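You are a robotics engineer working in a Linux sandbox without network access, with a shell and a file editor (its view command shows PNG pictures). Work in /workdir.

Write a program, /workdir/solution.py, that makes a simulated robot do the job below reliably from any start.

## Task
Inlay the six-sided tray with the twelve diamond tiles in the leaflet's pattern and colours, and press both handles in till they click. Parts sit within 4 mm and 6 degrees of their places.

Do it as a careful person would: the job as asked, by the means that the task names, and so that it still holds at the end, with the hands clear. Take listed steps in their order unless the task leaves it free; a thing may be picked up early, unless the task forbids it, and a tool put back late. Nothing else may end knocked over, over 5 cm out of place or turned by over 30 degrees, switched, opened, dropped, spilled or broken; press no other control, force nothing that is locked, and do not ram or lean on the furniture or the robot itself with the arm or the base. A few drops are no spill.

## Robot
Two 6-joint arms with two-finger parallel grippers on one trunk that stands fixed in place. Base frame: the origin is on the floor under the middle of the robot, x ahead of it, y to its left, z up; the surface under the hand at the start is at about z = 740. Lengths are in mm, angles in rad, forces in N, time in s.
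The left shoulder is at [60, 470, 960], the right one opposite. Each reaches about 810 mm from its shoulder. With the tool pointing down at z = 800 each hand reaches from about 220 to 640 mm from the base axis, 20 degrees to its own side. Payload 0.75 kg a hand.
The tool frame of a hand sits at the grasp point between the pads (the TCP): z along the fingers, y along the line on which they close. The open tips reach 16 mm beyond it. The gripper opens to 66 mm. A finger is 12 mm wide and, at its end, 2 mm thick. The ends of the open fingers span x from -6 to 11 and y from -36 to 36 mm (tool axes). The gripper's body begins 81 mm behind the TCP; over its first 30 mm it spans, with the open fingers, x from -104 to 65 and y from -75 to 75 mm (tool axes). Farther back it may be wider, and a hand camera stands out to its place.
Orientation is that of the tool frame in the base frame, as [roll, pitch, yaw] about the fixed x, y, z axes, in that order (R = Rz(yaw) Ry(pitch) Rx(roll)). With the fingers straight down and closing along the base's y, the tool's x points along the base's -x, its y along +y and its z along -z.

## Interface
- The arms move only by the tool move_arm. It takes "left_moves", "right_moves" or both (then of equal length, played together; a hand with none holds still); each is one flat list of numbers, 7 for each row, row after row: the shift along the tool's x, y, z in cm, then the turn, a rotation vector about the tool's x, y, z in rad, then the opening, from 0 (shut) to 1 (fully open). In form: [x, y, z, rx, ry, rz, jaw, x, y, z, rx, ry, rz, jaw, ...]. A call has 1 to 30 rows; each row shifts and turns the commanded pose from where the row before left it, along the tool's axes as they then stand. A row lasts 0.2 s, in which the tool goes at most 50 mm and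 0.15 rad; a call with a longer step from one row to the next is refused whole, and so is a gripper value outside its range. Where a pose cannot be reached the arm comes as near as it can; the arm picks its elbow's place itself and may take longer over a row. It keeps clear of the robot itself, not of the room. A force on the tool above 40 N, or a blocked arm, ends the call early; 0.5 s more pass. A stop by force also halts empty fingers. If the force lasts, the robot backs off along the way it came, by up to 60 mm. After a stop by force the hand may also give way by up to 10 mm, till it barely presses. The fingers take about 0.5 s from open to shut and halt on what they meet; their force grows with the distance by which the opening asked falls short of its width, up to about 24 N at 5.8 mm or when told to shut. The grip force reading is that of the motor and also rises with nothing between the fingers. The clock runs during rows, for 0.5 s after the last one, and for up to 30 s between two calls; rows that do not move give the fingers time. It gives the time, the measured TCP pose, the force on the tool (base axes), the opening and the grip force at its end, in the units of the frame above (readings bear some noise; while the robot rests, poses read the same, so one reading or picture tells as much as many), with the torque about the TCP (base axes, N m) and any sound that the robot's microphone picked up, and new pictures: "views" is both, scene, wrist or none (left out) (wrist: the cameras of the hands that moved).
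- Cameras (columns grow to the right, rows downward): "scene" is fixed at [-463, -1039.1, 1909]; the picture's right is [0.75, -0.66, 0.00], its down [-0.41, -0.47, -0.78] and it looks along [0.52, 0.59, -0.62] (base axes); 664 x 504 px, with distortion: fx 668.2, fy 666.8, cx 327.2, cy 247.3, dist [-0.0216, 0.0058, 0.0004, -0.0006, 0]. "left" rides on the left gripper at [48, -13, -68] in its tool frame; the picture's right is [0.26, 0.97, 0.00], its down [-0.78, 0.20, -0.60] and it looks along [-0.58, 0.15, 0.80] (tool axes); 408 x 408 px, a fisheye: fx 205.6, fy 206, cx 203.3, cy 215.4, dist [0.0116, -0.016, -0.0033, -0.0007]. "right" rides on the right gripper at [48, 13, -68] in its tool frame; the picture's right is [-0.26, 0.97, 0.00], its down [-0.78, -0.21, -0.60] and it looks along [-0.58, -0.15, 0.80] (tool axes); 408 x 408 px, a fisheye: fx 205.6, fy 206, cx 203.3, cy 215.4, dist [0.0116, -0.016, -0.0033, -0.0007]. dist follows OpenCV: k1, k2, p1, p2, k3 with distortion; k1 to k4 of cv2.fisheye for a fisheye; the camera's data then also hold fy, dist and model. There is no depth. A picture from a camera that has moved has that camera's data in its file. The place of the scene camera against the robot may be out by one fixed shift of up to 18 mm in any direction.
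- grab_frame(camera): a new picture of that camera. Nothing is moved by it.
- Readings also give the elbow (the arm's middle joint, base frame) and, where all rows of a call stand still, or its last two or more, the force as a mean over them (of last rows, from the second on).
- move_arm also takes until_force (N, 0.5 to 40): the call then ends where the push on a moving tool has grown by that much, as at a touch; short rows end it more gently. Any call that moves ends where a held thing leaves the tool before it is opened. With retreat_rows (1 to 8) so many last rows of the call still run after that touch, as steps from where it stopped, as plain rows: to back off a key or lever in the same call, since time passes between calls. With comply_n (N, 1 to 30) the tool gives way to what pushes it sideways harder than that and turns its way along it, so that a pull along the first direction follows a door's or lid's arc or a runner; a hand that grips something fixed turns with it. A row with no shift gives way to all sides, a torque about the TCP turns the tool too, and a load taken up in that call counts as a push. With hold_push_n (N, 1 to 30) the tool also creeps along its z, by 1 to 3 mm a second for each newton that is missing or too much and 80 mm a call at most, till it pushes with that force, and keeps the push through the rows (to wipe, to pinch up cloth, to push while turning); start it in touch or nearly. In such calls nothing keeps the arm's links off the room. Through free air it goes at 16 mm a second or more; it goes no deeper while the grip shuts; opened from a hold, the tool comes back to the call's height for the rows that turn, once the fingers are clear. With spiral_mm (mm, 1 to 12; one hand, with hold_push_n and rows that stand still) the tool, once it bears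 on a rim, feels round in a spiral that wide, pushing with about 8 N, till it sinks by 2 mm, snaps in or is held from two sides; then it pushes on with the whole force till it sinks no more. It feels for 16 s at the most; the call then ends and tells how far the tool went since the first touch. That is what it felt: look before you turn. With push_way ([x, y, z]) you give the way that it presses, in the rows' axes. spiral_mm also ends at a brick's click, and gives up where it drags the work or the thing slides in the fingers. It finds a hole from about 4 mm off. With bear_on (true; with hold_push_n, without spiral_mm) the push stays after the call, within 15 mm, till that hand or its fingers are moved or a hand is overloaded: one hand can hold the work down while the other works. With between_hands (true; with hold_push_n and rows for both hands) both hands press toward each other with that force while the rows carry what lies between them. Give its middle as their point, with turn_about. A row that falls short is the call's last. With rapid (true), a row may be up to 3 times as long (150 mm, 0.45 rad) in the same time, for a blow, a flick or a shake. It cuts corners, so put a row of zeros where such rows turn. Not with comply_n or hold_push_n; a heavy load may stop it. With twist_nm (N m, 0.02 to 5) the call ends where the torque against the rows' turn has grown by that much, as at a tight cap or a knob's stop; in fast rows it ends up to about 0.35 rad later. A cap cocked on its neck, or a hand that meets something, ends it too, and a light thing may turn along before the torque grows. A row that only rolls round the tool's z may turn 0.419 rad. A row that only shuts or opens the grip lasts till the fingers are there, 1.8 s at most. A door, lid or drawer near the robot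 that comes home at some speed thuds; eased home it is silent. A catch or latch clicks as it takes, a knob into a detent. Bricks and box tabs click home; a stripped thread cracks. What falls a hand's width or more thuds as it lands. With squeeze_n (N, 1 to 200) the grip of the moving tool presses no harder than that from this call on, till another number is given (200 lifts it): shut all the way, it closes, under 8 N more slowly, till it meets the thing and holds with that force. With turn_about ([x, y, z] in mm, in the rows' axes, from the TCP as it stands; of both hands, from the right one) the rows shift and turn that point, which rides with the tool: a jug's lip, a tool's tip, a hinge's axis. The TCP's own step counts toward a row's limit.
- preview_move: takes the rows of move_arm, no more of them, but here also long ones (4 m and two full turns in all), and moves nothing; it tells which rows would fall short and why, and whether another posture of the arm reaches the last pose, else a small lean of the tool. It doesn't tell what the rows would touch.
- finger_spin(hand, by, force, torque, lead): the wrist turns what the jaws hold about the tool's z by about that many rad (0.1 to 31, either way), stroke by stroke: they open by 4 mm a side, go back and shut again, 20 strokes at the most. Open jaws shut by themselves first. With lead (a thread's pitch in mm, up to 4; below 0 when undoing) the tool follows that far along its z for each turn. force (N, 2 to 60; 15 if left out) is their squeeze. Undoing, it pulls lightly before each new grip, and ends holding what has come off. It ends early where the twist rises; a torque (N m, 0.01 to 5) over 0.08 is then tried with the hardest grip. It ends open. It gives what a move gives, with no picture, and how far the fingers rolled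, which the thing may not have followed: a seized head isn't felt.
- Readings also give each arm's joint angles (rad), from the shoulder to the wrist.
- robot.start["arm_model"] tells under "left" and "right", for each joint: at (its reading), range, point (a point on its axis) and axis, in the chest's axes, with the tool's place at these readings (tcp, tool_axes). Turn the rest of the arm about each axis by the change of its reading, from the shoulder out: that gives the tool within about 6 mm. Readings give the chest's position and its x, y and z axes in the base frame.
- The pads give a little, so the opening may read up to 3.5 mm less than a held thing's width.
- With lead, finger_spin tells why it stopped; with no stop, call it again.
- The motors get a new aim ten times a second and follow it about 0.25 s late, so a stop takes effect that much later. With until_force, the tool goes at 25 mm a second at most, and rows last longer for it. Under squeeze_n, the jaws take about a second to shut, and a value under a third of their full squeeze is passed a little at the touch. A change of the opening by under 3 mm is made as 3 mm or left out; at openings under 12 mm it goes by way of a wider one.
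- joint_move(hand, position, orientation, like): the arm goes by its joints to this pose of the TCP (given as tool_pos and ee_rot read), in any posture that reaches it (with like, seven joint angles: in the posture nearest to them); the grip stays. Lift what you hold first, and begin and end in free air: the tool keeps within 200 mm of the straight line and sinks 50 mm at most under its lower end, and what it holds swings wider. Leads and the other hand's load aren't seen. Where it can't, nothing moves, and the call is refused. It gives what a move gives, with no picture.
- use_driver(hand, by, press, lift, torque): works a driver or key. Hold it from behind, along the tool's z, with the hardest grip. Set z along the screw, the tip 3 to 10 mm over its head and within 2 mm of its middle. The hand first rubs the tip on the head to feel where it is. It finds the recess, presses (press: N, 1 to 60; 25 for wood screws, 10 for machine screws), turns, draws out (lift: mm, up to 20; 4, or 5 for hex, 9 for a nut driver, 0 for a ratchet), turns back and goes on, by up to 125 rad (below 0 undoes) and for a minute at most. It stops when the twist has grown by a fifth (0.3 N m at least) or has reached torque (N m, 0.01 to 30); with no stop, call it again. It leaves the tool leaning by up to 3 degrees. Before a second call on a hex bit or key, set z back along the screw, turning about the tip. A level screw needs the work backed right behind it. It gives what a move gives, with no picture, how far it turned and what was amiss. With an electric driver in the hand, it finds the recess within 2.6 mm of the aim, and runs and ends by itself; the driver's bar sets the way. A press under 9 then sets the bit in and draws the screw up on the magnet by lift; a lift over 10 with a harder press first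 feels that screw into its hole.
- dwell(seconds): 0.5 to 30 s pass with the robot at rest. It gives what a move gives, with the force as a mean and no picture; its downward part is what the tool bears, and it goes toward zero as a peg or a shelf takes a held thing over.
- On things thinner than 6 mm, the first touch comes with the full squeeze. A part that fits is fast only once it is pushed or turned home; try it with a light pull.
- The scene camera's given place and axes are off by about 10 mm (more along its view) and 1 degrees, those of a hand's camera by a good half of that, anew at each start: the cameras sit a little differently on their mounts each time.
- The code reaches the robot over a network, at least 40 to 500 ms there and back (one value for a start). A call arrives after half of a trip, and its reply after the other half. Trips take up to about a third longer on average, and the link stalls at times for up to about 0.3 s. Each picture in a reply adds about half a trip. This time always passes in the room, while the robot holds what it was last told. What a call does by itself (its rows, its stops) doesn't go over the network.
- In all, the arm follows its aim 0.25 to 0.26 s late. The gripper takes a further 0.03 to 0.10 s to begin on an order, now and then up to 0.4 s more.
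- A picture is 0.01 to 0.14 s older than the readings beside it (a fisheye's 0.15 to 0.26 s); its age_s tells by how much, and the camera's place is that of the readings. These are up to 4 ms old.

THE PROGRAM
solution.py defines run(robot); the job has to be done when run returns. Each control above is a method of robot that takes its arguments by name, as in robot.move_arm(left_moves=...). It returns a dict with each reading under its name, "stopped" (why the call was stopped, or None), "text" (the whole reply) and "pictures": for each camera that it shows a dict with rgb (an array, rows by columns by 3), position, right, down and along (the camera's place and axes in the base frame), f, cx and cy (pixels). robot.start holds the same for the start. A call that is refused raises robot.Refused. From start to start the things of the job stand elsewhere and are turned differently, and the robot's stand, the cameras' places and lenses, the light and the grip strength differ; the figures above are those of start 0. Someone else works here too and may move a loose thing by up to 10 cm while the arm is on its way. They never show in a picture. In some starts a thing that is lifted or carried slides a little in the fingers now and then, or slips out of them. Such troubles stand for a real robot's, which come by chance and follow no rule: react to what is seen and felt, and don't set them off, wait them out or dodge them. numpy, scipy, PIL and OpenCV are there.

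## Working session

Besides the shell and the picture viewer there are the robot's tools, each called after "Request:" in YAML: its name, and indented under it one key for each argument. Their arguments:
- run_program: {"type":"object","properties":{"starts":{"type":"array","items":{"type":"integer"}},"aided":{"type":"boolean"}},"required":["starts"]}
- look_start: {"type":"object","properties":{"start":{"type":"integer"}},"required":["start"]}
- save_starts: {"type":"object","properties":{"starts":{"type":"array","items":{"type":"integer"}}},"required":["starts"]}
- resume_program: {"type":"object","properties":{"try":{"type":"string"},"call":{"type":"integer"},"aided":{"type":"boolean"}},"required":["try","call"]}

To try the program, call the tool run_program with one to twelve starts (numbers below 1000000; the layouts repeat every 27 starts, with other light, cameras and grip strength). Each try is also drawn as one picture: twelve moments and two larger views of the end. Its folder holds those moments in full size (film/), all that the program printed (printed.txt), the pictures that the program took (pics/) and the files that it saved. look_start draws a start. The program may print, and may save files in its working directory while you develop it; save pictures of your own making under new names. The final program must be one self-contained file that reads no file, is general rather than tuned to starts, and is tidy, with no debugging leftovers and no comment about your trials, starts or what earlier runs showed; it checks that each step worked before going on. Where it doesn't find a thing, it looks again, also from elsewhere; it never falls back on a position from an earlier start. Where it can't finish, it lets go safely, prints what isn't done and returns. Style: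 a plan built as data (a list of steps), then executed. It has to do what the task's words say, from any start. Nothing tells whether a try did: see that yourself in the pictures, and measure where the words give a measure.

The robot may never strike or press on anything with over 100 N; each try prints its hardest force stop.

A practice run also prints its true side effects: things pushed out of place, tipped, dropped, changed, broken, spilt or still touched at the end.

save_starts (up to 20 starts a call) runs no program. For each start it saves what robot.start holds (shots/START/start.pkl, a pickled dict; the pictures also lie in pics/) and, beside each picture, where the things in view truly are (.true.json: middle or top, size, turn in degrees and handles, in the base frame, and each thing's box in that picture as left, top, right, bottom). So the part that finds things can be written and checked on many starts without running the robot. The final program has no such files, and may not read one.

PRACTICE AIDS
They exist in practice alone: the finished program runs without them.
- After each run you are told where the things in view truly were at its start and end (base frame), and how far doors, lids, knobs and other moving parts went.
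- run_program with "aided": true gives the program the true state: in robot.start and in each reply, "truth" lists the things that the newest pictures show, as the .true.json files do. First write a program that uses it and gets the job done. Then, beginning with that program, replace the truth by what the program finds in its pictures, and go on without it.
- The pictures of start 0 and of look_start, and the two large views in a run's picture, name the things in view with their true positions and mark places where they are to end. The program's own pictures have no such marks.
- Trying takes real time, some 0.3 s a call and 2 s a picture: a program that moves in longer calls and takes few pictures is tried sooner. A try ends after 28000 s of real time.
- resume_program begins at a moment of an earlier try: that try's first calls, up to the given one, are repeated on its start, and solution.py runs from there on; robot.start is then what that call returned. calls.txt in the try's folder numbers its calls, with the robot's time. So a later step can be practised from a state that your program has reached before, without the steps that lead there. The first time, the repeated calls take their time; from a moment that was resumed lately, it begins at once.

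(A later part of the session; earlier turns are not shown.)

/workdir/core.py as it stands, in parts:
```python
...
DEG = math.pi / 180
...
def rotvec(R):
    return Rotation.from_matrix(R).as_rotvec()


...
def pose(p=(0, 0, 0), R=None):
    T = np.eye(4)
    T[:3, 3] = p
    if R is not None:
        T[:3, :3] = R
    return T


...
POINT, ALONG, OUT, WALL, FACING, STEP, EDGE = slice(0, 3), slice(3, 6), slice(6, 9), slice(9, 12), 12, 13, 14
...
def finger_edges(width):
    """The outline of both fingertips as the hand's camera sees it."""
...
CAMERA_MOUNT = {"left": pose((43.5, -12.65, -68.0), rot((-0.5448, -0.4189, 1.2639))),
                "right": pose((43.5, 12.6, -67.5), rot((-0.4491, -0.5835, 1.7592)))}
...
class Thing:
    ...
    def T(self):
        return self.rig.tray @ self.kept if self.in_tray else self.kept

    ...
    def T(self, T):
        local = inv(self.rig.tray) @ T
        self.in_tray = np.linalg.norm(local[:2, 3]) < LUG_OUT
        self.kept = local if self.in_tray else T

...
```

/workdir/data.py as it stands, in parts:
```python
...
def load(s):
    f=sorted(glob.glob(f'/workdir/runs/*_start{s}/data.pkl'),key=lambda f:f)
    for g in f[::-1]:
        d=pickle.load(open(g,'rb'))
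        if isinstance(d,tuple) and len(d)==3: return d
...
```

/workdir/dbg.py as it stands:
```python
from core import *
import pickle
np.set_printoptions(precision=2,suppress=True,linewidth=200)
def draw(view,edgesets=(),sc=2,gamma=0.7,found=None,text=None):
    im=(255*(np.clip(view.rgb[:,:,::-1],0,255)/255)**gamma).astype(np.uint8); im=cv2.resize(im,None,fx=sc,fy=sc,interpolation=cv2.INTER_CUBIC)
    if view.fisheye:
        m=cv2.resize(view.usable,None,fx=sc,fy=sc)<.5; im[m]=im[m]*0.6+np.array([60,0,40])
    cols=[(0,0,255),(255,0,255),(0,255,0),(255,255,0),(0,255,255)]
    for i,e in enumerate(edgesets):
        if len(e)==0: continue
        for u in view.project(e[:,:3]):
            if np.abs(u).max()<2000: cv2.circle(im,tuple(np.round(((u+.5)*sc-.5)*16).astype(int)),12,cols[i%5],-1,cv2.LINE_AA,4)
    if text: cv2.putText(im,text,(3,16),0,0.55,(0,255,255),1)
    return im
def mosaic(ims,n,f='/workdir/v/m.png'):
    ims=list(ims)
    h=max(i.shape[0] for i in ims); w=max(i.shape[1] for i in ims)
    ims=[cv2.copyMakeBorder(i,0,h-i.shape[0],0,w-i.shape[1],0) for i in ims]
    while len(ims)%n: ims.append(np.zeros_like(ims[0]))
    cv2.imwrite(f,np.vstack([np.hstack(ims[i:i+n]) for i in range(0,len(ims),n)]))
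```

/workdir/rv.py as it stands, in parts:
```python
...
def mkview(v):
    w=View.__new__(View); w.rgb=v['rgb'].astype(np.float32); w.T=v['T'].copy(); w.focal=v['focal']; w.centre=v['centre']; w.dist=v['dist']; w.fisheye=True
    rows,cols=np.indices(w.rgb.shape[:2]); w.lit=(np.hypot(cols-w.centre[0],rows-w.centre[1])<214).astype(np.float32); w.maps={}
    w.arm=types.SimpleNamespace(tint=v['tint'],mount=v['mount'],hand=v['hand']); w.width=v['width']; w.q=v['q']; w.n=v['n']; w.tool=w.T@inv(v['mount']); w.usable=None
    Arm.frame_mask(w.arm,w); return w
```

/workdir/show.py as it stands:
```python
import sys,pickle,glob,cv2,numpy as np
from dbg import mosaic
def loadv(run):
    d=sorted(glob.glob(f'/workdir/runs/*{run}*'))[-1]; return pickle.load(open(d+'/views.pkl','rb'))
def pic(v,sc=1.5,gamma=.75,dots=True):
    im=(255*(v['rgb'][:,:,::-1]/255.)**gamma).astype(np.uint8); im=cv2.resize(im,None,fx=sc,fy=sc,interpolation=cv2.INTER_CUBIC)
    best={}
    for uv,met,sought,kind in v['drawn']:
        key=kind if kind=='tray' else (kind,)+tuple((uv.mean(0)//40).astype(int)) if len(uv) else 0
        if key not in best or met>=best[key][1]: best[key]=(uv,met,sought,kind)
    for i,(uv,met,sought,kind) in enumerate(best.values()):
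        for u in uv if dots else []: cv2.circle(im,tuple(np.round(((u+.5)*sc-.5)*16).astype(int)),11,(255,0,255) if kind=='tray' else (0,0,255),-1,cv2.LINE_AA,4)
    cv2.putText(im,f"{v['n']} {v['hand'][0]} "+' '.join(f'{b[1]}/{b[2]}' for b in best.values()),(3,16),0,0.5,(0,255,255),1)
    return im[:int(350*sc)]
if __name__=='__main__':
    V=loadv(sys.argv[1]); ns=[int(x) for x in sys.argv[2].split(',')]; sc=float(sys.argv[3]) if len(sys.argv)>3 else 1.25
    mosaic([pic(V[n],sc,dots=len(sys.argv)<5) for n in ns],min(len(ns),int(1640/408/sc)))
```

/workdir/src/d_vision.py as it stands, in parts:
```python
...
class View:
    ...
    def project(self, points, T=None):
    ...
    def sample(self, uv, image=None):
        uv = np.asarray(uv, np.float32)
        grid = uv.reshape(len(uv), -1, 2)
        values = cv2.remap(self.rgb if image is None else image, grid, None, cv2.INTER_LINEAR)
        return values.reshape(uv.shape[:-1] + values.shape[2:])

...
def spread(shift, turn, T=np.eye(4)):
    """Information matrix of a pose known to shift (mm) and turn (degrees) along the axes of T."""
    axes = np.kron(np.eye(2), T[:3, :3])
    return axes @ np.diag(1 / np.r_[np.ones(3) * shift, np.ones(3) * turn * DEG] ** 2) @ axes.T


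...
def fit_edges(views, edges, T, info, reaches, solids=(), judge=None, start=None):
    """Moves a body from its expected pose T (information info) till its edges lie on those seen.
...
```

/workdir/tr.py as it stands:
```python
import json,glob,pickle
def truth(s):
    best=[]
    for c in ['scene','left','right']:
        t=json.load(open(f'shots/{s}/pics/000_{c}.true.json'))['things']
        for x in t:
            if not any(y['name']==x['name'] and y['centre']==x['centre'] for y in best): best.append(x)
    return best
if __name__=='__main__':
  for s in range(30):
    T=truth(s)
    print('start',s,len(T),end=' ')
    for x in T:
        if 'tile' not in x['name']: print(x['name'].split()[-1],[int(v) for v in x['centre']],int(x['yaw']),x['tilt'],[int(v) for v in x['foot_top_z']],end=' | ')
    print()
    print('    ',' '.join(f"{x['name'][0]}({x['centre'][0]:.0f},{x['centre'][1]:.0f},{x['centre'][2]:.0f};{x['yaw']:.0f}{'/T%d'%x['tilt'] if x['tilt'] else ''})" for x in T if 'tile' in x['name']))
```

View /workdir/v/m.png

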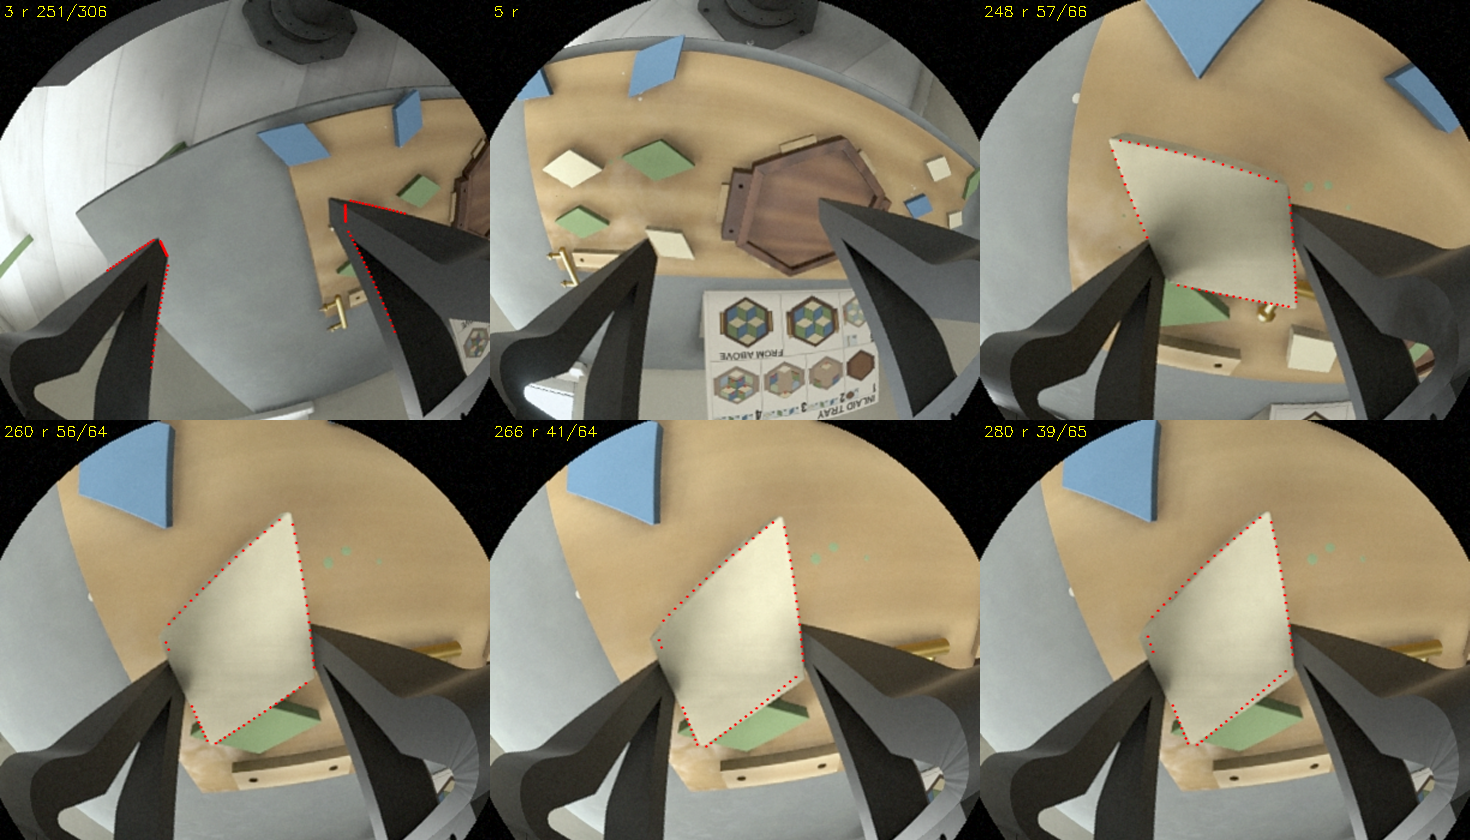

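```bash
cd /workdir; cat rv.py; sed -n 175,215p src/c_shapes.py; sed -n 95,200p src/d_vision.py; grep -h fit_mount runs/*/log.txt | awk '{print $NF, $(NF-3), $(NF-2), $(NF-1)}' | sort | uniq | head -60
```

```text
"""rebuild Views from views.pkl"""
from show import *
from core import *
import types
def mkview(v):
    w=View.__new__(View); w.rgb=v['rgb'].astype(np.float32); w.T=v['T'].copy(); w.focal=v['focal']; w.centre=v['centre']; w.dist=v['dist']; w.fisheye=True
    rows,cols=np.indices(w.rgb.shape[:2]); w.lit=(np.hypot(cols-w.centre[0],rows-w.centre[1])<214).astype(np.float32); w.maps={}
    w.arm=types.SimpleNamespace(tint=v['tint'],mount=v['mount'],hand=v['hand']); w.width=v['width']; w.q=v['q']; w.n=v['n']; w.tool=w.T@inv(v['mount']); w.usable=None
    Arm.frame_mask(w.arm,w); return w
FINGER_ROOT = np.array([[11.5, 23, -22], [-19.5, 23, -24], [11.5, 3.5, -24], [-19.5, 4, -24], [17, 32, -27],
                        [-20, 36, -30], [19, 36, -45], [20, 12, -45], [-38, 9, -75], [-38, 45, -75],
                        [22, 9, -75], [22, 42, -70]])


def finger_edges(width):
    """The outline of both fingertips as the hand's camera sees it."""
    edges = []
    for s in (1, -1):
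        near, far = np.array([TIP_HALF, s * (width / 2 + 0.1), TIP]), np.array([-TIP_HALF, s * width / 2, TIP - 0.3])
        edges += [edge(near, far, UP, step=1, spacing=0.8, trim=2),
                  edge(far, far + [-14.24, 4 * s, -40], [0, -s, 0], step=1, spacing=2),
                  edge(near, near + [3.3, 12.47 * s, -22], [1, s / 2, 0], step=1, spacing=1.5)]
    return edge_table(edges)


def both_fingers(points, width):
    return [(points + [0, width / 2, 0]) * [1, s, 1] for s in (1, -1)]


def hull_points(corners, count):
    """Points along the lines between all the corners of a convex part."""
    a, b = np.triu_indices(len(corners), 1)
    return np.unique(np.linspace(corners[a], corners[b], count).reshape(-1, 3).round(1), axis=0)


def box_points(xs, ys, zs, count=7):
    points = np.array(list(itertools.product(*(np.linspace(*ends, count) for ends in (xs, ys, zs)))))
    return points[((points == points.min(0)) | (points == points.max(0))).sum(1) > 0]


FINGER_POINTS = hull_points(FINGER_END, 13)
TIP_POINTS = FINGER_POINTS[FINGER_POINTS[:, 2] > TIP - 10]
SHANK_POINTS = np.vstack([FINGER_POINTS[FINGER_POINTS[:, 2] <= TIP - 10][::2], hull_points(FINGER_ROOT, 3)])
BODY_POINTS = np.vstack([box_points((-40, 28), (-76, 76), (-105, -76), 5), box_points((-108, -30), (-40, 40), (-160, -81), 4),
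                         box_points((25, 62), (-35, 35), (-105, -55), 3), box_points((-50, 50), (-50, 50), (-240, -111), 4)])


def hand_parts(width):
    """The hand's points part by part, each with the room it needs beside and below it."""
    return [(np.vstack(both_fingers(TIP_POINTS, width)), 2, -0.6),

def agreement(views, stuff, points):
    """The mean evidence at sets of points (one set a row), summed over the views."""
    return sum(view.sample(view.project(points), view.evidence(stuff)).mean(1) for view in views)


def scattered(poses, sizes, rng):
    """Poses nudged at random; sizes are in mm and degrees, along the base's axes."""
    d, poses = rng.normal(size=(len(poses), 6)) * sizes, poses.copy()
    poses[:, :3, 3] += d[:, :3]
    poses[:, :3, :3] = Rotation.from_rotvec(d[:, 3:] * DEG).as_matrix() @ poses[:, :3, :3]
    return poses


def search(rate, starts, sizes, count=300, rounds=10, settle=None):
    """The best pose, and its rating, that a shrinking random search finds from these starts."""
    rng, poses, sizes = np.random.default_rng(0), np.array(starts), np.array(sizes, float)
    for k in range(rounds):
        poses = np.vstack([poses, scattered(poses[np.arange(count) % len(poses)], sizes * 0.75 ** k, rng)])
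        poses = settle(poses) if settle else poses
        rating = rate(poses)
        order = np.argsort(-rating)[:max(3, count // (8 + 4 * k))]
        poses = poses[order]
    return poses[0], float(rating[order[0]])


def seeds(views, stuff, centre, half, blur, least, spacing, most=8):
    """Places, on the level of the centre, around which the views show much of this stuff."""
    x, y = np.meshgrid(*(np.arange(-h, h + 1, 3.0) for h in half), indexing="ij")
    points = np.stack([x, y, 0 * x], -1) + centre
    total, weight = 0, 1e-3
    for view in views:
        uv = view.project(points)
        near = (200 / np.linalg.norm(points - view.T[:3, 3], axis=2)) ** 3
        total = total + near * view.sample(uv, view.evidence(stuff) + view.usable) / 2
        weight = weight + near * view.sample(uv, view.usable)
    amount, found = cv2.GaussianBlur(total / weight, (0, 0), blur / 3), []
    while len(found) < most and amount.max() > least:
        found.append(points[np.unravel_index(amount.argmax(), amount.shape)])
        amount[np.linalg.norm(points - found[-1], axis=2) < spacing] = 0
    return found


def shown_edges(view, edges, solids=()):
    """The rows of an edge table (base frame) that the view should show."""
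    eye = view.T[:3, 3]
    to_eye = unit(eye - edges[:, POINT])
    facing = (to_eye * edges[:, WALL]).sum(1)
    keep = np.where(edges[:, FACING] > 0, facing > 0.3, (facing < -0.02) | (edges[:, FACING] == 0))
    keep &= view.sees(view.project(edges[:, POINT]))
    edges = edges[keep]
    return edges[~blocked(eye, edges[:, POINT] + 0.3 * UP, solids)] if len(edges) else edges


def find_steps(view, edges, reach, judge=None):
    """Looks across each edge sample, up to reach pixels, for the step that it should make.

    judge(view, edges, inner, outer) rates a step by the pixels just inside and outside it.
    Gives the places found, the edges' normals in the picture, and a weight for each.
    """
    p = edges[:, POINT]
    uv = view.project(p)
    along = unit(view.project(p + 0.1 * edges[:, ALONG]) - uv)
    normal = np.c_[along[:, 1], -along[:, 0]]
    normal *= np.sign(((view.project(p + 0.1 * edges[:, OUT]) - uv) * normal).sum(1))[:, None]
    s = np.arange(-round(2 * reach) - 6, round(2 * reach) + 7) / 2
    line = uv[:, None] + s[None, :, None] * normal[:, None]
    profile = sum(view.sample(line + k * along[:, None]) for k in (-1, 0, 1)) / 3
    slope = (profile[:, 4:] + 2 * profile[:, 3:-1] - 2 * profile[:, 1:-3] - profile[:, :-4])[:, 3:-3] / 4
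    s, clear = s[5:-5], view.sees(line)
    clear = clear[:, 1:-9] & clear[:, 9:-1]
    strength = np.linalg.norm(slope, axis=2)
    step = edges[:, STEP, None]
    strength = np.where(step != 0, np.maximum(step * slope.sum(2) / math.sqrt(3), 0), strength)
    score = np.sqrt(strength / (profile[:, 5:-5].mean(2) + 40)) * np.exp(-0.7 * (s / reach) ** 2) * clear
    if judge:
        score = score * judge(view, edges, line[:, 1:-9], line[:, 9:-1])
    peak = (strength[:, 1:-1] >= strength[:, :-2]) & (strength[:, 1:-1] > strength[:, 2:])
    score = score[:, 1:-1] * peak
    rows, best = np.arange(len(p)), score.argmax(1)
    a, b, c = (strength[rows, best + k] for k in range(3))
    where = s[best + 1] + 0.25 * np.clip((a - c) / np.minimum(a - 2 * b + c, -1e-6), -1, 1)
    weight = np.clip((score[rows, best] - 0.08) / 0.2, 0, 1) * (b > 3)
    return uv + where[:, None] * normal, normal, weight


def sensitivity(view, points, normal, pivot):
    """Pixels along each normal for a nudge of the points about the pivot."""
    uv = view.project(points)
    g = np.stack([((view.project(points + 0.05 * e) - uv) * normal).sum(1) / 0.05 for e in np.eye(3)], 1)
    return uv, np.c_[g, np.cross(points - pivot, g)]


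def spread(shift, turn, T=np.eye(4)):
    """Information matrix of a pose known to shift (mm) and turn (degrees) along the axes of T."""
    axes = np.kron(np.eye(2), T[:3, :3])
    return axes @ np.diag(1 / np.r_[np.ones(3) * shift, np.ones(3) * turn * DEG] ** 2) @ axes.T


class Fit:
    """A fitted pose: T, its information, and how many edge samples were sought and met."""

    def __init__(self, T, info, sought, met, sides):
        self.T, self.info, self.sought, self.met, self.sides = T, info, sought, met, sides
        self.share, self.merit = met / max(sought, 1), met - 0.6 * sought

251/306 fit(2.2,4.3,-10.5 y2.1 t0.5)
292/306 fit(-2.1,-1.2,7.6 y-0.0 t0.6)
293/306 fit(-2.1,-1.2,7.6 y-0.0 t0.6)
293/306 fit(0.6,4.4,4.5 y-0.1 t0.5)
294/306 fit(0.6,4.4,4.5 y-0.1 t0.4)
294/306 fit(0.6,4.4,4.5 y-0.2 t0.5)
294/306 fit(0.6,4.5,4.5 y-0.1 t0.4)
295/306 fit(0.6,4.4,4.5 y-0.2 t0.5)
295/306 fit(3.1,5.0,-3.0 y0.5 t0.5)
296/306 fit(0.6,4.4,4.5 y-0.2 t0.4)
296/306 fit(0.6,4.4,4.5 y-0.2 t0.5)
299/306 fit(0.6,4.4,4.5 y-0.2 t0.4)
301/306 fit(-0.7,-0.6,-1.0 y0.3 t0.0)
302/306 fit(-3.7,-3.5,-5.8 y-0.1 t0.9)
303/306 fit(-0.7,-0.6,-1.0 y0.3 t0.0)
303/306 fit(-6.0,2.7,12.0 y0.3 t0.5)
304/306 fit(-0.7,-0.6,-1.0 y0.3 t0.0)
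304/306 fit(-6.0,2.7,12.0 y0.3 t0.5)
304/306 fit(2.4,-4.7,-11.8 y-0.3 t0.1)
305/306 fit(-6.0,2.7,12.0 y0.3 t0.5)
```

```bash
cd /workdir; sed -n 200,232p src/d_vision.py; cat > t17.py <<'E'
from rv import *
import pickle,sys
V=pickle.load(open('runs/025_start21/views.pkl','rb'))
views=[mkview(V[k]) for k in (3,4,5)]
nominal, edges = CAMERA_MOUNT['right'], finger_edges(views[0].width)
for view in views: view.T, view.usable = nominal, view.lit
light = cv2.GaussianBlur(np.log(np.mean([view.rgb.mean(2) for view in views], 0) + 10), (0, 0), 1.5)
shifts = np.array(list(itertools.product(np.arange(-18, 18.1, 1.5), repeat=3)))
outside, inside = (view.sample(view.project(edges[::3, POINT] + way * edges[::3, OUT] + shifts[:, None]), light) for way in (2.0, -1.0))
sc=np.minimum(outside - inside, 0.9).sum(1)
for k in np.argsort(-sc)[:30]:
    f=fit_edges(views, edges, np.eye(4), spread(8, 0.7), (5, 3, 2, 2), start=pose(shifts[k]))
    print(shifts[k],sc[k].round(1),f.met,f.T[:3,3].round(1),(rotvec(f.T[:3,:3])/DEG).round(1))
E
python t17.py
```

```text
def fit_edges(views, edges, T, info, reaches, solids=(), judge=None, start=None):
    """Moves a body from its expected pose T (information info) till its edges lie on those seen.

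    edges is the body's edge table, or gives it for the eye's place in the body's frame.
    """
    expected, T = T, T if start is None else start
    for reach in reaches:
        found = []
        for view in views:
            rows = edges(apply(inv(T), view.T[:3, 3])) if callable(edges) else edges
            rows = shown_edges(view, moved_edges(rows, T), solids(T) if callable(solids) else solids)
            if len(rows):
                uv, normal, weight = find_steps(view, rows, reach, judge)
                found.append((view, apply(inv(T), rows[:, POINT]), uv, normal, weight, rows[:, EDGE].astype(int)))
        for scale in np.maximum(np.array([0.6, 0.35, 0.2, 0.15]) * reach, 0.45):
            total, pull = info.copy(), info @ offset(expected, T)
            sought, met, sides = 0, 0, np.zeros(4)
            for view, local, uv, normal, weight, number in found:
                now, J = sensitivity(view, apply(T, local), normal, T[:3, 3])
                miss = ((uv - now) * normal).sum(1)
                w = weight / (1 + (miss / scale) ** 2) ** 2 / (1.0 + 0.25 * scale ** 2)
                total += J.T @ (J * w[:, None])
                pull += J.T @ (w * miss)
                good = (weight > 0.2) & (np.abs(miss) < 0.9)
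                sought, met = sought + len(w), met + int(good.sum())
                sides += np.bincount(number[good], minlength=4)[:4]
            T = nudged(T, np.linalg.solve(total, pull))
    return Fit(T, total, sought, met, sides)

[  1.5   3.  -10.5] 23.1 251 [  2.2   4.3 -10.5] [ 0.4 -0.3  2.1]
[ 1.5  3.  -9. ] 21.6 251 [  2.2   4.3 -10.5] [ 0.3 -0.3  2.1]
[  1.5   3.  -12. ] 21.5 186 [  2.2   3.  -13.3] [ 0.3  0.3 -0.3]
[  3.    3.  -10.5] 21.4 250 [  2.2   4.3 -10.5] [ 0.3 -0.3  2.1]
[ 0.   0.  -4.5] 21.0 272 [-0.2  0.2 -3.1] [0.4 0.2 0.4]
[  3.    4.5 -13.5] 20.9 250 [  2.2   4.3 -10.5] [ 0.3 -0.3  2.1]
[ 3.  3. -9.] 20.7 218 [ 2.7  3.1 -8.8] [-0.1 -0.5 -0.1]
[ 0.  0. -3.] 20.6 272 [-0.2  0.2 -3.1] [0.4 0.2 0.4]
[  1.5   3.  -13.5] 20.6 186 [  2.1   3.  -13.4] [ 0.3  0.3 -0.3]
[  3.    3.  -16.5] 20.3 186 [  2.2   3.  -13.4] [ 0.3  0.3 -0.3]
[  3.   3. -18.] 20.3 186 [  2.1   3.  -13.4] [ 0.3  0.3 -0.3]
[  1.5   3.  -15. ] 20.3 185 [  2.1   3.  -13.4] [ 0.3  0.3 -0.3]
[  3.   3. -15.] 20.1 186 [  2.2   3.  -13.4] [ 0.3  0.3 -0.3]
[ 0.   1.5 -7.5] 20.1 272 [-0.2  0.2 -3.1] [0.4 0.2 0.4]
[  3.   3. -12.] 19.9 251 [  2.2   4.3 -10.5] [ 0.4 -0.3  2.1]
[  3.    4.5 -12. ] 19.8 251 [  2.2   4.3 -10.5] [ 0.4 -0.3  2.1]
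[  3.    3.  -13.5] 19.8 251 [  2.2   4.3 -10.5] [ 0.3 -0.3  2.1]
[  3.    4.5 -15. ] 19.7 187 [  2.2   3.  -13.3] [ 0.3  0.3 -0.3]
[  1.5   3.  -16.5] 19.4 145 [  1.7   3.2 -15.8] [ 0.4  0.3 -0.1]
[-1.5  0.  -3. ] 19.2 272 [-0.2  0.2 -3.1] [0.4 0.2 0.4]
[ 0.   1.5 -6. ] 19.2 272 [-0.2  0.2 -3.1] [0.4 0.2 0.4]
[  3.    4.5 -16.5] 19.2 186 [  2.2   3.  -13.4] [ 0.3  0.3 -0.3]
[ 1.5  1.5 -7.5] 19.1 213 [ 0.9  1.9 -6.3] [0.3 0.1 1. ]
[ 0.  0. -6.] 19.1 272 [-0.2  0.2 -3.1] [0.4 0.2 0.4]
[-1.5  0.  -4.5] 19.0 272 [-0.2  0.2 -3.1] [0.4 0.2 0.4]
[  3.    4.5 -18. ] 18.8 135 [  3.    4.2 -16.7] [ 0.3  0.3 -0.2]
[ 1.5  3.  -7.5] 18.7 251 [  2.2   4.3 -10.5] [ 0.3 -0.3  2.1]
[ 3.   3.  -7.5] 18.3 215 [ 2.8  3.  -8.7] [-0.1 -0.5 -0.2]
[-1.5 -1.5 -1.5] 18.3 272 [-0.2  0.2 -3.1] [0.4 0.1 0.4]
[  1.5   4.5 -18. ] 18.1 145 [  1.6   3.2 -16.2] [ 0.4  0.2 -0.2]
```

```bash
cd /workdir; cat fake.py; awk '$1>1330 && $1<1600' runs/025_start21/log.txt | grep -v "set_jaw\|tray view\| go \|study\|locate" | cut -c1-170 | head -60; sed -n 215,312p src/c_shapes.py
```

```text
import pickle,types
from core import *
from tr import truth
def handle_pose(x,flip=0):
    """truth: yaw 0 = bar along y; centre of bounding box"""
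    best=None
    for s in (1,-1):
        R=rot_z((x['yaw']-90)*DEG)@rot_x(s*x['tilt']*DEG)
        T=pose(np.array(x['centre'])+R@np.array([0,0,16.5]),R)
        if s==(1 if not flip else -1): best=T
    return best
def make(s,pull=0,flip=0):
    robot=types.SimpleNamespace(start=pickle.load(open(f'/workdir/shots/{s}/start.pkl','rb')))
    j=Job(robot); T=truth(s); tr=[x for x in T if x['name']=='six-sided tray'][0]
    j.rig.state[:3]=[tr['centre'][0]-pull,tr['centre'][1],0]; j.board=j.rig.tray@pose((-20,0,0)); j.leaflet=flat_pose(tr['centre'][0]+290,tr['centre'][1],740,0)
    for x in T:
        if 'tile' in x['name']: j.things.append(Tile(j.rig,x['name'].split()[0],flat_pose(x['centre'][0]-pull,x['centre'][1],x['centre'][2]+6,x['yaw']*DEG)))
        if 'handle' in x['name']:
            rel=j.relief(); c=[shifted(handle_pose(x,f),(-pull,0,0)) for f in (0,1)]
            def misfit(T):
                P=apply(T,Handle.POINTS); g=P[:,2]-Handle.RADII-rel.height(P); bar=np.abs(Handle.POINTS[:,2])<1
                return abs(g.min())+abs(g[~bar&(Handle.POINTS[:,2]<-20)].min())*.3+abs(g[bar].min())*.3
            c.sort(key=misfit); T=c[flip] if misfit(c[1])-misfit(c[0])<1 else c[0]
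            j.things.append(Handle(j.rig,'brass',T))
    return j
1354 > lay_tile  0
1354  > fetch 
1354   > clear_away  [green(535.6,-27.7,775.0 y31.4 t0.0)]
1354    < relay  = None 
1354   < clear_away  = False 
1354   > pick  <1.15 cream(417.6,225.4,767.0 y31.0 t0.0) L w48/60 c0.30 tool-tilt30 ->(582.1,46.2,783.0 y90.8 t0.0)>
1366     refind view168 cream(416.3,224.9,766.5 y31.0 t0.4) True (72, 72) [-1.3 -0.5 -0.5] [0.2 0.3 0. ]
1369     refind view169 cream(416.3,224.9,766.5 y31.0 t0.4) False (2, 72) [0. 0. 0.] [0. 0. 0.]
1371   < pick  = False 
1371   > clear_away  [green(535.5,-27.7,775.0 y31.4 t0.0)]
1371    < relay  = None 
1371   < clear_away  = False 
1371   > pick  <1.16 cream(416.3,224.9,766.5 y31.0 t0.4) L w48/60 c0.30 tool-tilt30 ->(582.1,46.2,783.0 y-89.2 t0.0)>
1385     refind view170 cream(416.3,224.9,766.5 y31.0 t0.4) False (2, 72) [0. 0. 0.] [0. 0. 0.]
1396   < pick  = False 
1396   > clear_away  [green(535.4,-27.7,775.0 y31.4 t0.0)]
1396    < relay  = None 
1396   < clear_away  = False 
1396   > pick  <1.67 cream(494.0,285.4,767.3 y31.0 t0.5) L w48/60 c0.30 tool-tilt30 ->(582.1,46.2,783.0 y-89.2 t0.0)>
1404     refind view173 cream(493.7,285.0,767.2 y31.2 t0.4) True (72, 72) [-0.3 -0.4 -0.1] [ 0.1 -0.8  0.2]
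1408     refind view174 cream(493.5,284.9,767.0 y31.2 t0.3) True (72, 72) [-0.2 -0.1 -0.2] [0.4 0.1 0. ]
1416   < pick  = True 
1416  < fetch  = <1.67 cream(493.5,284.9,767.0 y31.2 t0.3) L w48/60 c0.30 tool-tilt30 ->(582.1,46.2,783.0 y-89.2 t0.0)> [1.4s]
1416 ROOM 2.4 [-2.  0.]
1426   grip view175 shift(tool) [-0.8 -0.1  0.3] turn [ 0.4 -0.2 -0. ] [(49, 56)] w 46.8
1428   grip view176 shift(tool) [ 0.2 -0.  -0.2] turn [-0.1  0.1 -0.2] [(52, 56)] w 46.8
1428 ! lay_tile Trouble('the tray cannot be made out')
1428 > recover 
1430  > put_down  L
1430   < relay  = <0.12 cream(578.6,46.9,796.3 y-89.0 t0.6) L w47/55.8 c0.00 tool-tilt29 ->(394.9,203.4,767.0 y15.9 t0.0)> 
1446  > review_inlay 
1454    refind view177 blue(535.3,117.9,775.4 y-25.0 t0.4) True (72, 72) [-0.1 -0.   0.2] [-0.1  0.2  0.1]
1454    refind view177 cream(414.8,46.1,775.3 y-89.2 t0.5) True (72, 72) [-0.1  0.1 -0.1] [-0.  -0.1 -0.1]
1454  > survey 
1507 > lay_tile  0
1507  > fetch 
1507   > clear_away  [green(535.5,-27.6,775.0 y31.4 t0.0)]
1507    < relay  = None 
1507   < clear_away  = False 
1507   > pick  <1.15 cream(395.2,202.7,767.0 y15.4 t0.0) L w48/60 c0.30 tool-tilt30 ->(581.9,46.1,783.0 y-89.1 t0.0)>
1520     refind view188 cream(394.4,203.0,767.2 y15.5 t0.1) True (72, 72) [-0.8  0.3  0.2] [-0.  -0.1  0. ]
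1523     refind view189 cream(394.2,203.1,767.0 y15.2 t0.4) True (72, 72) [-0.2  0.1 -0.2] [ 0.4 -0.1 -0.2]
1532   < pick  = True 
1532  < fetch  = <1.15 cream(394.2,203.1,767.0 y15.2 t0.4) L w48/60 c0.30 tool-tilt30 ->(581.9,46.1,783.0 y-89.1 t0.0)> 
1532 ROOM 2.4 [-2.  0.]
1541   grip view190 shift(tool) [-1.5 -0.4  0.8] turn [-0.2  0.4  0. ] [(48, 56)] w 46.8
1544   grip view191 shift(tool) [ 0.2 -0.1 -0.2] turn [-0.   0.  -0.2] [(49, 55)] w 46.8
1544 ! lay_tile Trouble('the tray cannot be made out')
1544 > lay_tile  120
1544  > fetch 
1544   < relay  = None 
1544   > clear_away  [cream(457.3,-309.2,767.0 y87.7 t0.0) cream(578.0,46.7,796.7 y-88.9 t0.6)]
1544    < relay  = <0.15 cream(457.3,-309.2,767.0 y87.7 t0.0) R w48/60 c0.01 tool-tilt5 ->(462.6,-295.8,767.0 y90.9 t0.0)> 
1544    < relay  = None 
1544    > pick  <0.15 cream(457.3,-309.2,767.0 y87.7 t0.0) R w48/60 c0.01 tool-tilt5 ->(462.6,-295.8,767.0 y90.9 t0.0)>
1561      refind view192 cream(459.0,-310.1,766.9 y87.9 t0.2) True (72, 72) [ 1.7 -0.9 -0.1] [-0.1 -0.2  0.2]
1564      refind view193 cream(459.2,-309.8,767.0 y87.9 t0.3) True (72, 72) [0.2 0.3 0.1] [-0.2  0.  -0. ]
1572    < pick  = True 
1573     grip view194 shift(tool) [ 0.2 -2.7 -0.3] turn [ 1.5 -0.3 -1.3] [(47, 66), (59, 65)] w 46.8
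1573    > put_down  R None
    return [(np.vstack(both_fingers(TIP_POINTS, width)), 2, -0.6),
            (np.vstack(both_fingers(SHANK_POINTS, width)), 3, 2.0), (BODY_POINTS, 8, 3.0)]


# A slot of the pattern is named by its bearing from the tray's middle: the outer ones lie
# in the tray's corners, the inner ones make a star between them.
OUTER_RADIUS, INNER_RADIUS, TILE_LEVEL = 84.5, 48.8, FLOOR + TILE_THICK
SLOTS = (60, -60, 180, 0, 120, -120, 30, -30, 90, -90, 150, -150)          # in the leaflet's order
COLOURS, LIES = ("blue", "green", "cream"), (30, 90, 150)


def is_outer(slot):
    return slot % 60 == 0


def lie_of(slot):
    """The direction of the slot's long diagonal; the tiles that lie one way share a colour."""
    return (slot + 90 * is_outer(slot)) % 180


def slot_pose(slot, outward=0.0):
    radius = (OUTER_RADIUS if is_outer(slot) else INNER_RADIUS) + outward
    return flat_pose(radius * math.cos(slot * DEG), radius * math.sin(slot * DEG), TILE_LEVEL, lie_of(slot) * DEG)


def lug_pose(side):
    """The place of a handle that is pressed home."""
    return pose((0, side * HOLE_Y, LUG_TOP + COLLAR_DEPTH))


# The leaflet's frame lies on the table under its middle, x away from the reader.
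LEAFLET_HALF, LEAFLET_FOOT, LEAFLET_RIDGE, LEAFLET_TOP = 210.0, 96.5, 38.3, 265.0
DRAWINGS = [(69.7, -126.2, 0.37, 0.38), (77.7, 25.1, 0.39, 0.47)]      # middle and scales, up the sheet and across


def leaflet_faces(T):
    return [apply(T, [(foot, -LEAFLET_HALF, 0), (foot, LEAFLET_HALF, 0), (LEAFLET_RIDGE, LEAFLET_HALF, LEAFLET_TOP),
                      (LEAFLET_RIDGE, -LEAFLET_HALF, LEAFLET_TOP)]) for foot in (-LEAFLET_FOOT, LEAFLET_FOOT)]


def drawn(points):
    """Where the leaflet's two drawings of the finished tray show these points of it."""
    slope = unit([LEAFLET_FOOT + LEAFLET_RIDGE, 0, LEAFLET_TOP])
    return np.vstack([np.outer(up + up_scale * points[:, 0], slope) + np.outer(across + scale * points[:, 1], [0, 1, 0])
                      for up, across, up_scale, scale in DRAWINGS]) - [LEAFLET_FOOT, 0, 0]


def fixture_faces(board, tray):
    """The upper faces of the board with its cleats and handle blocks, and of the tray."""
    on_board = [at_height(rectangle(-BOARD_HALF[0], BOARD_HALF[0], -BOARD_HALF[1], BOARD_HALF[1]), 0)]
    on_tray, outer, inner = [at_height(hexagon(RIM_OUT), FLOOR)], hexagon(RIM_OUT), hexagon(RIM_IN)
    for k in range(6):
        foot = LUG_OUT if k % 3 == 1 else RIM_OUT
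        on_tray += [at_height(np.array([inner[k - 1], outer[k - 1], outer[k], inner[k]]), RIM_TOP),
                    at_height(rectangle(foot, foot + 13, -36, 36), 12) @ rot_z((30 + 60 * k) * DEG).T]
    for s in (1, -1):
        on_tray.append(at_height(rectangle(-LUG_HALF, LUG_HALF, s * RIM_OUT, s * LUG_OUT), LUG_TOP))
        on_board.append(at_height(rectangle(121, 149, s * 280, s * 380), 12))
    return [apply(board, face) for face in on_board] + [apply(tray, face) for face in on_tray]


class Relief:
    """The height of whatever stands on the table, millimetre by millimetre."""
    CORNER, SIZE = np.array([100, -850]), np.array([1100, 1700])

    def __init__(self, faces):
        self.layers = {0: np.full(self.SIZE, TABLE_TOP, np.float32)}
        for face in faces:
            outline = face[:, :2] - self.CORNER
            low, high = (np.clip(ends, 0, self.SIZE - 1).astype(int) for ends in (outline.min(0), outline.max(0) + 2))
            if (high > low).all():
                mask = np.zeros(high - low, np.uint8)
                cv2.fillConvexPoly(mask, np.round((outline - low)[:, ::-1]).astype(np.int32), 1)
                a, b, c = np.linalg.lstsq(np.c_[outline - low, np.ones(len(face))], face[:, 2], rcond=None)[0]
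                rows, cols = np.indices(mask.shape)
                patch = self.layers[0][low[0]:high[0], low[1]:high[1]]
                np.maximum(patch, mask * np.minimum(a * rows + b * cols + c, face[:, 2].max()), out=patch)

    def height(self, points, room=0):
        """The greatest height within this distance of each point."""
        if room not in self.layers:
            self.layers[room] = cv2.dilate(self.layers[0], np.ones((2 * room + 1, 2 * room + 1), np.uint8))
        cells = np.clip(np.round(points[..., :2] - self.CORNER).astype(int), 0, self.SIZE - 1)
        return self.layers[room][cells[..., 0], cells[..., 1]]

    def clearance(self, poses, parts):
        """For each pose, how far the parts that it carries could sink before one lacks its room."""
        gaps = []
        for points, beside, below in parts:
            points = carried(poses, points)
            gaps.append((points[..., 2] - self.height(points, beside)).min(1) - below)
        return np.min(gaps, 0)

    def rested(self, poses, points, radii=0.0):
        """The poses let down, or lifted, till the points that they carry just touch."""
        points, poses = carried(poses, points), poses.copy()
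        poses[:, 2, 3] -= (points[..., 2] - radii - self.height(points)).min(1)
        return poses
```

```bash
cd /workdir; python show.py 025_start21 32,33,39,40 0.9; grep -n "handle" shots/21/pics/*scene*.true.json | head -3; python - <<'E'
from tr import truth
for x in truth(21):
    if 'tile' not in x['name']: print({k:x[k] for k in x if k!='box'})
E
```

```text
1:{"time_s": 0.0, "things": [{"name": "cream diamond tile", "centre": [400.0, 257.0, 761.0], "size": [96.0, 55.0, 12.0], "yaw": -86.0, "tilt": 0, "foot_top_z": [755.0, 767.0], "box": [233, 323, 259, 351]}, {"name": "cream diamond tile", "centre": [620.0, -186.0, 761.0], "size": [96.0, 55.0, 12.0], "yaw": -125.0, "tilt": 0, "foot_top_z": [755.0, 767.0], "box": [326, 132, 365, 156]}, {"name": "cream diamond tile", "centre": [488.0, 428.0, 761.0], "size": [96.0, 55.0, 12.0], "yaw": -96.0, "tilt": 0, "foot_top_z": [755.0, 767.0], "box": [144, 341, 183, 365]}, {"name": "cream diamond tile", "centre": [498.0, -327.0, 761.0], "size": [96.0, 55.0, 12.0], "yaw": -93.0, "tilt": 0, "foot_top_z": [755.0, 767.0], "box": [417, 136, 441, 151]}, {"name": "green diamond tile", "centre": [488.0, -207.0, 761.0], "size": [96.0, 55.0, 12.0], "yaw": -95.0, "tilt": 0, "foot_top_z": [755.0, 767.0], "box": [371, 169, 404, 192]}, {"name": "green diamond tile", "centre": [595.0, 219.0, 761.0], "size": [96.0, 55.0, 12.0], "yaw": -168.0, "tilt": 0, "foot_top_z": [755.0, 767.0], "box": [197, 244, 228, 271]}, {"name": "green diamond tile", "centre": [586.0, -327.0, 761.0], "size": [96.0, 55.0, 12.0], "yaw": -93.0, "tilt": 0, "foot_top_z": [755.0, 767.0], "box": [384, 108, 417, 131]}, {"name": "green diamond tile", "centre": [385.0, 422.0, 761.0], "size": [96.0, 55.0, 12.0], "yaw": -6.0, "tilt": 0, "foot_top_z": [755.0, 767.0], "box": [181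, 371, 205, 409]}, {"name": "blue diamond tile", "centre": [586.0, 377.0, 761.0], "size": [96.0, 55.0, 12.0], "yaw": -88.0, "tilt": 0, "foot_top_z": [755.0, 767.0], "box": [140, 290, 175, 318]}, {"name": "blue diamond tile", "centre": [370.0, -219.0, 761.0], "size": [96.0, 55.0, 12.0], "yaw": 146.0, "tilt": 0, "foot_top_z": [755.0, 767.0], "box": [414, 205, 437, 224]}, {"name": "blue diamond tile", "centre": [488.0, 257.0, 761.0], "size": [96.0, 55.0, 12.0], "yaw": -86.0, "tilt": 0, "foot_top_z": [755.0, 767.0], "box": [210, 290, 243, 319]}, {"name": "blue diamond tile", "centre": [368.0, -390.0, 761.0], "size": [96.0, 55.0, 12.0], "yaw": -125.0, "tilt": 0, "foot_top_z": [755.0, 767.0]}, {"name": "brass handle", "centre": [660.0, 355.0, 781.0], "size": [14.0, 104.0, 46.0], "yaw": 0.0, "tilt": 0, "foot_top_z": [758.0, 803.0], "box": [120, 253, 162, 285]}, {"name": "brass handle", "centre": [692.0, -391.0, 762.0], "size": [14.0, 104.0, 46.0], "yaw": 94.0, "tilt": 91, "foot_top_z": [754.0, 769.0], "box": [371, 56, 410, 93]}, {"name": "six-sided tray", "centre": [545.0, 25.0, 765.0], "size": [273.0, 260.0, 20.0], "yaw": -90.0, "tilt": 0, "foot_top_z": [755.0, 775.0], "box": [231, 168, 355, 276]}, {"name": "inlay carrying board", "centre": [525.0, 25.0, 753.0], "size": [860.0, 350.0, 27.0], "yaw": -90.0, "tilt": 0, "foot_top_z": [740.0, 767.0], "box": [103, 70, 475, 412]}]}
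{'name': 'brass handle', 'centre': [660.0, 355.0, 781.0], 'size': [14.0, 104.0, 46.0], 'yaw': 0.0, 'tilt': 0, 'foot_top_z': [758.0, 803.0]}
{'name': 'brass handle', 'centre': [692.0, -391.0, 762.0], 'size': [14.0, 104.0, 46.0], 'yaw': 94.0, 'tilt': 91, 'foot_top_z': [754.0, 769.0]}
{'name': 'six-sided tray', 'centre': [545.0, 25.0, 765.0], 'size': [273.0, 260.0, 20.0], 'yaw': -90.0, 'tilt': 0, 'foot_top_z': [755.0, 775.0]}
{'name': 'inlay carrying board', 'centre': [525.0, 25.0, 753.0], 'size': [860.0, 350.0, 27.0], 'yaw': -90.0, 'tilt': 0, 'foot_top_z': [740.0, 767.0]}
```

View /workdir/v/m.png

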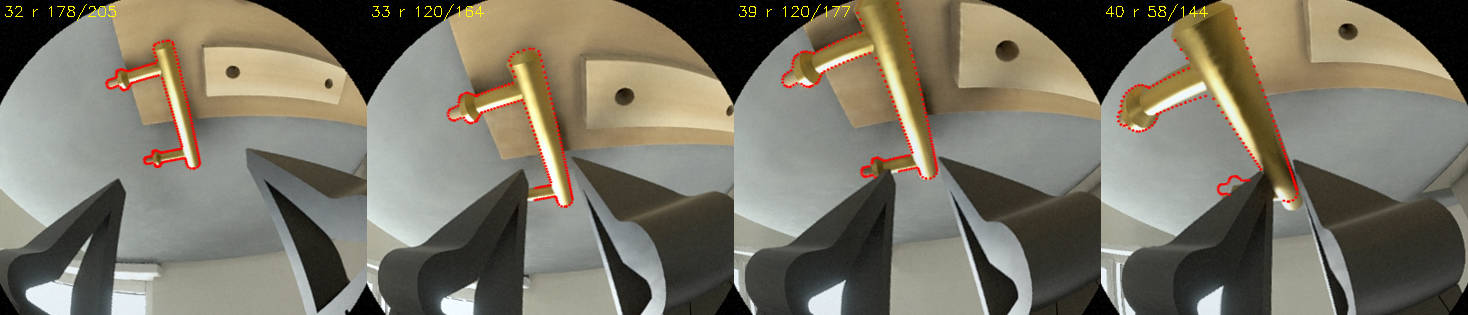

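```bash
cd /workdir; sed -n 1,94p src/d_vision.py; grep -n "^def \|^class " src/a_geom.py src/b_kin.py; sed -n '/^def twins/,/^def [a-z]*(/p;/^def twin_near/,/^$/p;/^def offset/,/^$/p;/^def apart/,/^$/p;/^def tool_axes/,/^$/p' src/a_geom.py
```

```text
# ---------------------------------------------------------------- pictures and edge fitting


class View:
    """A picture with its lens and the best known pose of its camera."""

    def __init__(self, picture):
        self.rgb = np.asarray(picture["rgb"], np.float32)
        self.focal = np.array([picture["f"], picture.get("fy", picture["f"])])
        self.centre = np.array([picture["cx"], picture["cy"]])
        self.dist = np.asarray(picture["dist"], float)
        self.fisheye = picture["model"] == "fisheye"
        u, _, vt = np.linalg.svd(np.array([picture["right"], picture["down"], picture["along"]]).T)
        self.read = pose(picture["position"], u @ vt)
        self.T = self.read.copy()
        rows, cols = np.indices(self.rgb.shape[:2])
        radius = np.hypot(cols - self.centre[0], rows - self.centre[1])
        self.lit = (radius < (214 if self.fisheye else 1e4)).astype(np.float32)
        self.usable, self.maps = self.lit.copy(), {}

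    def project(self, points, T=None):
        T = self.T if T is None else T
        c, k = (np.asarray(points, float) - T[:3, 3]) @ T[:3, :3], self.dist
        if self.fisheye:
            r = np.hypot(c[..., 0], c[..., 1]) + 1e-9
            t = np.arctan2(r, c[..., 2])
            s = np.minimum(t, 1.3) ** 2
            xy = c[..., :2] * (t * (1 + s * (k[0] + s * (k[1] + s * (k[2] + s * k[3])))) / r)[..., None]
        else:
            xy = c[..., :2] / np.maximum(c[..., 2:], 1.0)
            s = np.minimum((xy ** 2).sum(-1, keepdims=True), 2.0)
            xy = xy * (1 + s * (k[0] + s * k[1]))
        return xy * self.focal + self.centre

    def sample(self, uv, image=None):
        uv = np.asarray(uv, np.float32)
        grid = uv.reshape(len(uv), -1, 2)
        values = cv2.remap(self.rgb if image is None else image, grid, None, cv2.INTER_LINEAR)
        return values.reshape(uv.shape[:-1] + values.shape[2:])

    def cover(self, points, T=None, grow=1):
        """Leaves out the part of the picture that the hull of these points takes up."""
        a, b = np.triu_indices(len(points), 1)
        mask = np.zeros(self.usable.shape, np.uint8)
        uv = self.project(np.vstack([points, (points[a] + points[b]) / 2]), T)
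        cv2.fillConvexPoly(mask, cv2.convexHull(np.round(uv).astype(np.int32)), 1)
        self.usable[cv2.dilate(mask, np.ones((3, 3), np.uint8), iterations=grow) > 0] = 0

    def sees(self, uv):
        return self.sample(uv, self.usable) > 0.99

    def tints(self):
        """Red and blue against green, and green itself, as logarithms."""
        light = np.log(cv2.GaussianBlur(self.rgb, (0, 0), 0.6) + 6)
        return light[..., 0] - light[..., 1], light[..., 2] - light[..., 1], light[..., 1]

    def evidence(self, stuff):
        """For each pixel: 1 where it looks like this stuff, -1 where not, 0 where it is hidden."""
        if stuff not in self.maps:
            self.maps[stuff] = likeness(self, stuff).astype(np.float32) * 2 - 1
        return self.maps[stuff] * self.usable


def ramp(x, low, high):
    return np.clip((x - low) / (high - low), 0, 1)


def board_tint(views):
    """The tint of the board's wood in one camera's pictures: the measure for all other colours."""
    tints = np.vstack([np.stack(view.tints(), -1)[(view.usable > 0) & (view.rgb.max(2) < 245)] for view in views])
    tint = np.array([0.2, -0.38])
    for reach in (0.2, 0.12, 0.07, 0.05):
        tint = np.median(tints[(np.linalg.norm(tints[:, :2] - tint, axis=1) < reach) & (tints[:, 2] > 4.2), :2], 0)
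    return tint


def likeness(view, stuff):
    red, blue, light = view.tints()
    red, blue, burnt = red - view.arm.tint[0], blue - view.arm.tint[1], ramp(view.rgb.max(2), 240, 250)
    if stuff == "blue":
        return ramp(blue - red, 0.7, 0.88)
    if stuff == "green":
        return ramp(-red - blue, 0.13, 0.24) * ramp(-red, 0.12, 0.22) * (1 - ramp(view.rgb[..., 0], 225, 245))
    if stuff == "cream":
        plain = ramp(blue - red, 0.17, 0.27) * ramp(blue - red, 0.5, 0.42) * ramp(np.abs(red + blue - 0.04), 0.15, 0.09)
        return plain + burnt * (ramp(blue, 0.09, 0.16) * ramp(blue, 0.44, 0.36) - plain)
    if stuff == "walnut":
        return ramp(red + 0.65 * blue, 0.05, 0.11) * ramp(red, -0.16, -0.08)
    brass = (ramp(-blue, 0.1, 0.3) * ramp(red, -0.26, -0.16)).astype(np.float32)
    disc = cv2.getStructuringElement(cv2.MORPH_ELLIPSE, (15, 15))
    gleam = ramp(cv2.morphologyEx(light, cv2.MORPH_TOPHAT, disc), 0.08, 0.22)
    return np.maximum(brass, gleam * cv2.dilate(cv2.blur(brass, (3, 3)), disc[2:-2, 2:-2]) * ramp(red, -0.3, -0.24))

src/a_geom.py:18:def unit(v):
src/a_geom.py:23:def rot(v):
src/a_geom.py:27:def rotvec(R):
src/a_geom.py:31:def rot_x(a):
src/a_geom.py:36:def rot_y(a):
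src/a_geom.py:41:def rot_z(a):
src/a_geom.py:46:def pose(p=(0, 0, 0), R=None):
src/a_geom.py:54:def flat_pose(x, y, z, yaw):
src/a_geom.py:58:def inv(T):
src/a_geom.py:62:def apply(T, points):
src/a_geom.py:66:def shifted(T, d):
src/a_geom.py:70:def raised(T, height):
src/a_geom.py:74:def nudged(T, d):
src/a_geom.py:79:def offset(T, T0):
src/a_geom.py:84:def apart(T, T0):
src/a_geom.py:90:def twins(T):
src/a_geom.py:95:def twin_near(T, T0):
src/a_geom.py:99:def carried(poses, points):
src/a_geom.py:104:def yaw_of(T):
src/a_geom.py:108:def wrap(a, period=2 * math.pi):
src/a_geom.py:112:def tool_axes(heading, lean):
src/b_kin.py:10:def shoulder(hand):
src/b_kin.py:14:def forward(hand, q, frames=False):
src/b_kin.py:30:def jacobian(hand, q, point=None):
src/b_kin.py:36:def inverse(hand, T):
src/b_kin.py:51:def joint_room(q):
def offset(T, T0):
    """The nudge that takes T0 to T."""
    return np.r_[T[:3, 3] - T0[:3, 3], rotvec(T[:3, :3] @ T0[:3, :3].T)]

def apart(T, T0):
    """The distance (mm) and the angle (degrees) between two poses."""
    d = offset(T, T0)
    return np.linalg.norm(d[:3]), np.linalg.norm(d[3:]) / DEG

def twins(T):
    """A tile or a handle is the same after half a turn: both poses that this one stands for."""
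    return np.array([T, T @ np.diag([-1.0, -1, 1, 1])])


def twin_near(T, T0):
def twin_near(T, T0):
    return max(twins(T), key=lambda twin: twin[:3, 0] @ T0[:3, 0])
    return max(twins(T), key=lambda twin: twin[:3, 0] @ T0[:3, 0])



def carried(poses, points):
def tool_axes(heading, lean):
    """Fingers down, leant so that they point along the heading, closing across it."""
    return rot_z(heading) @ rot_y(math.pi - lean)
```

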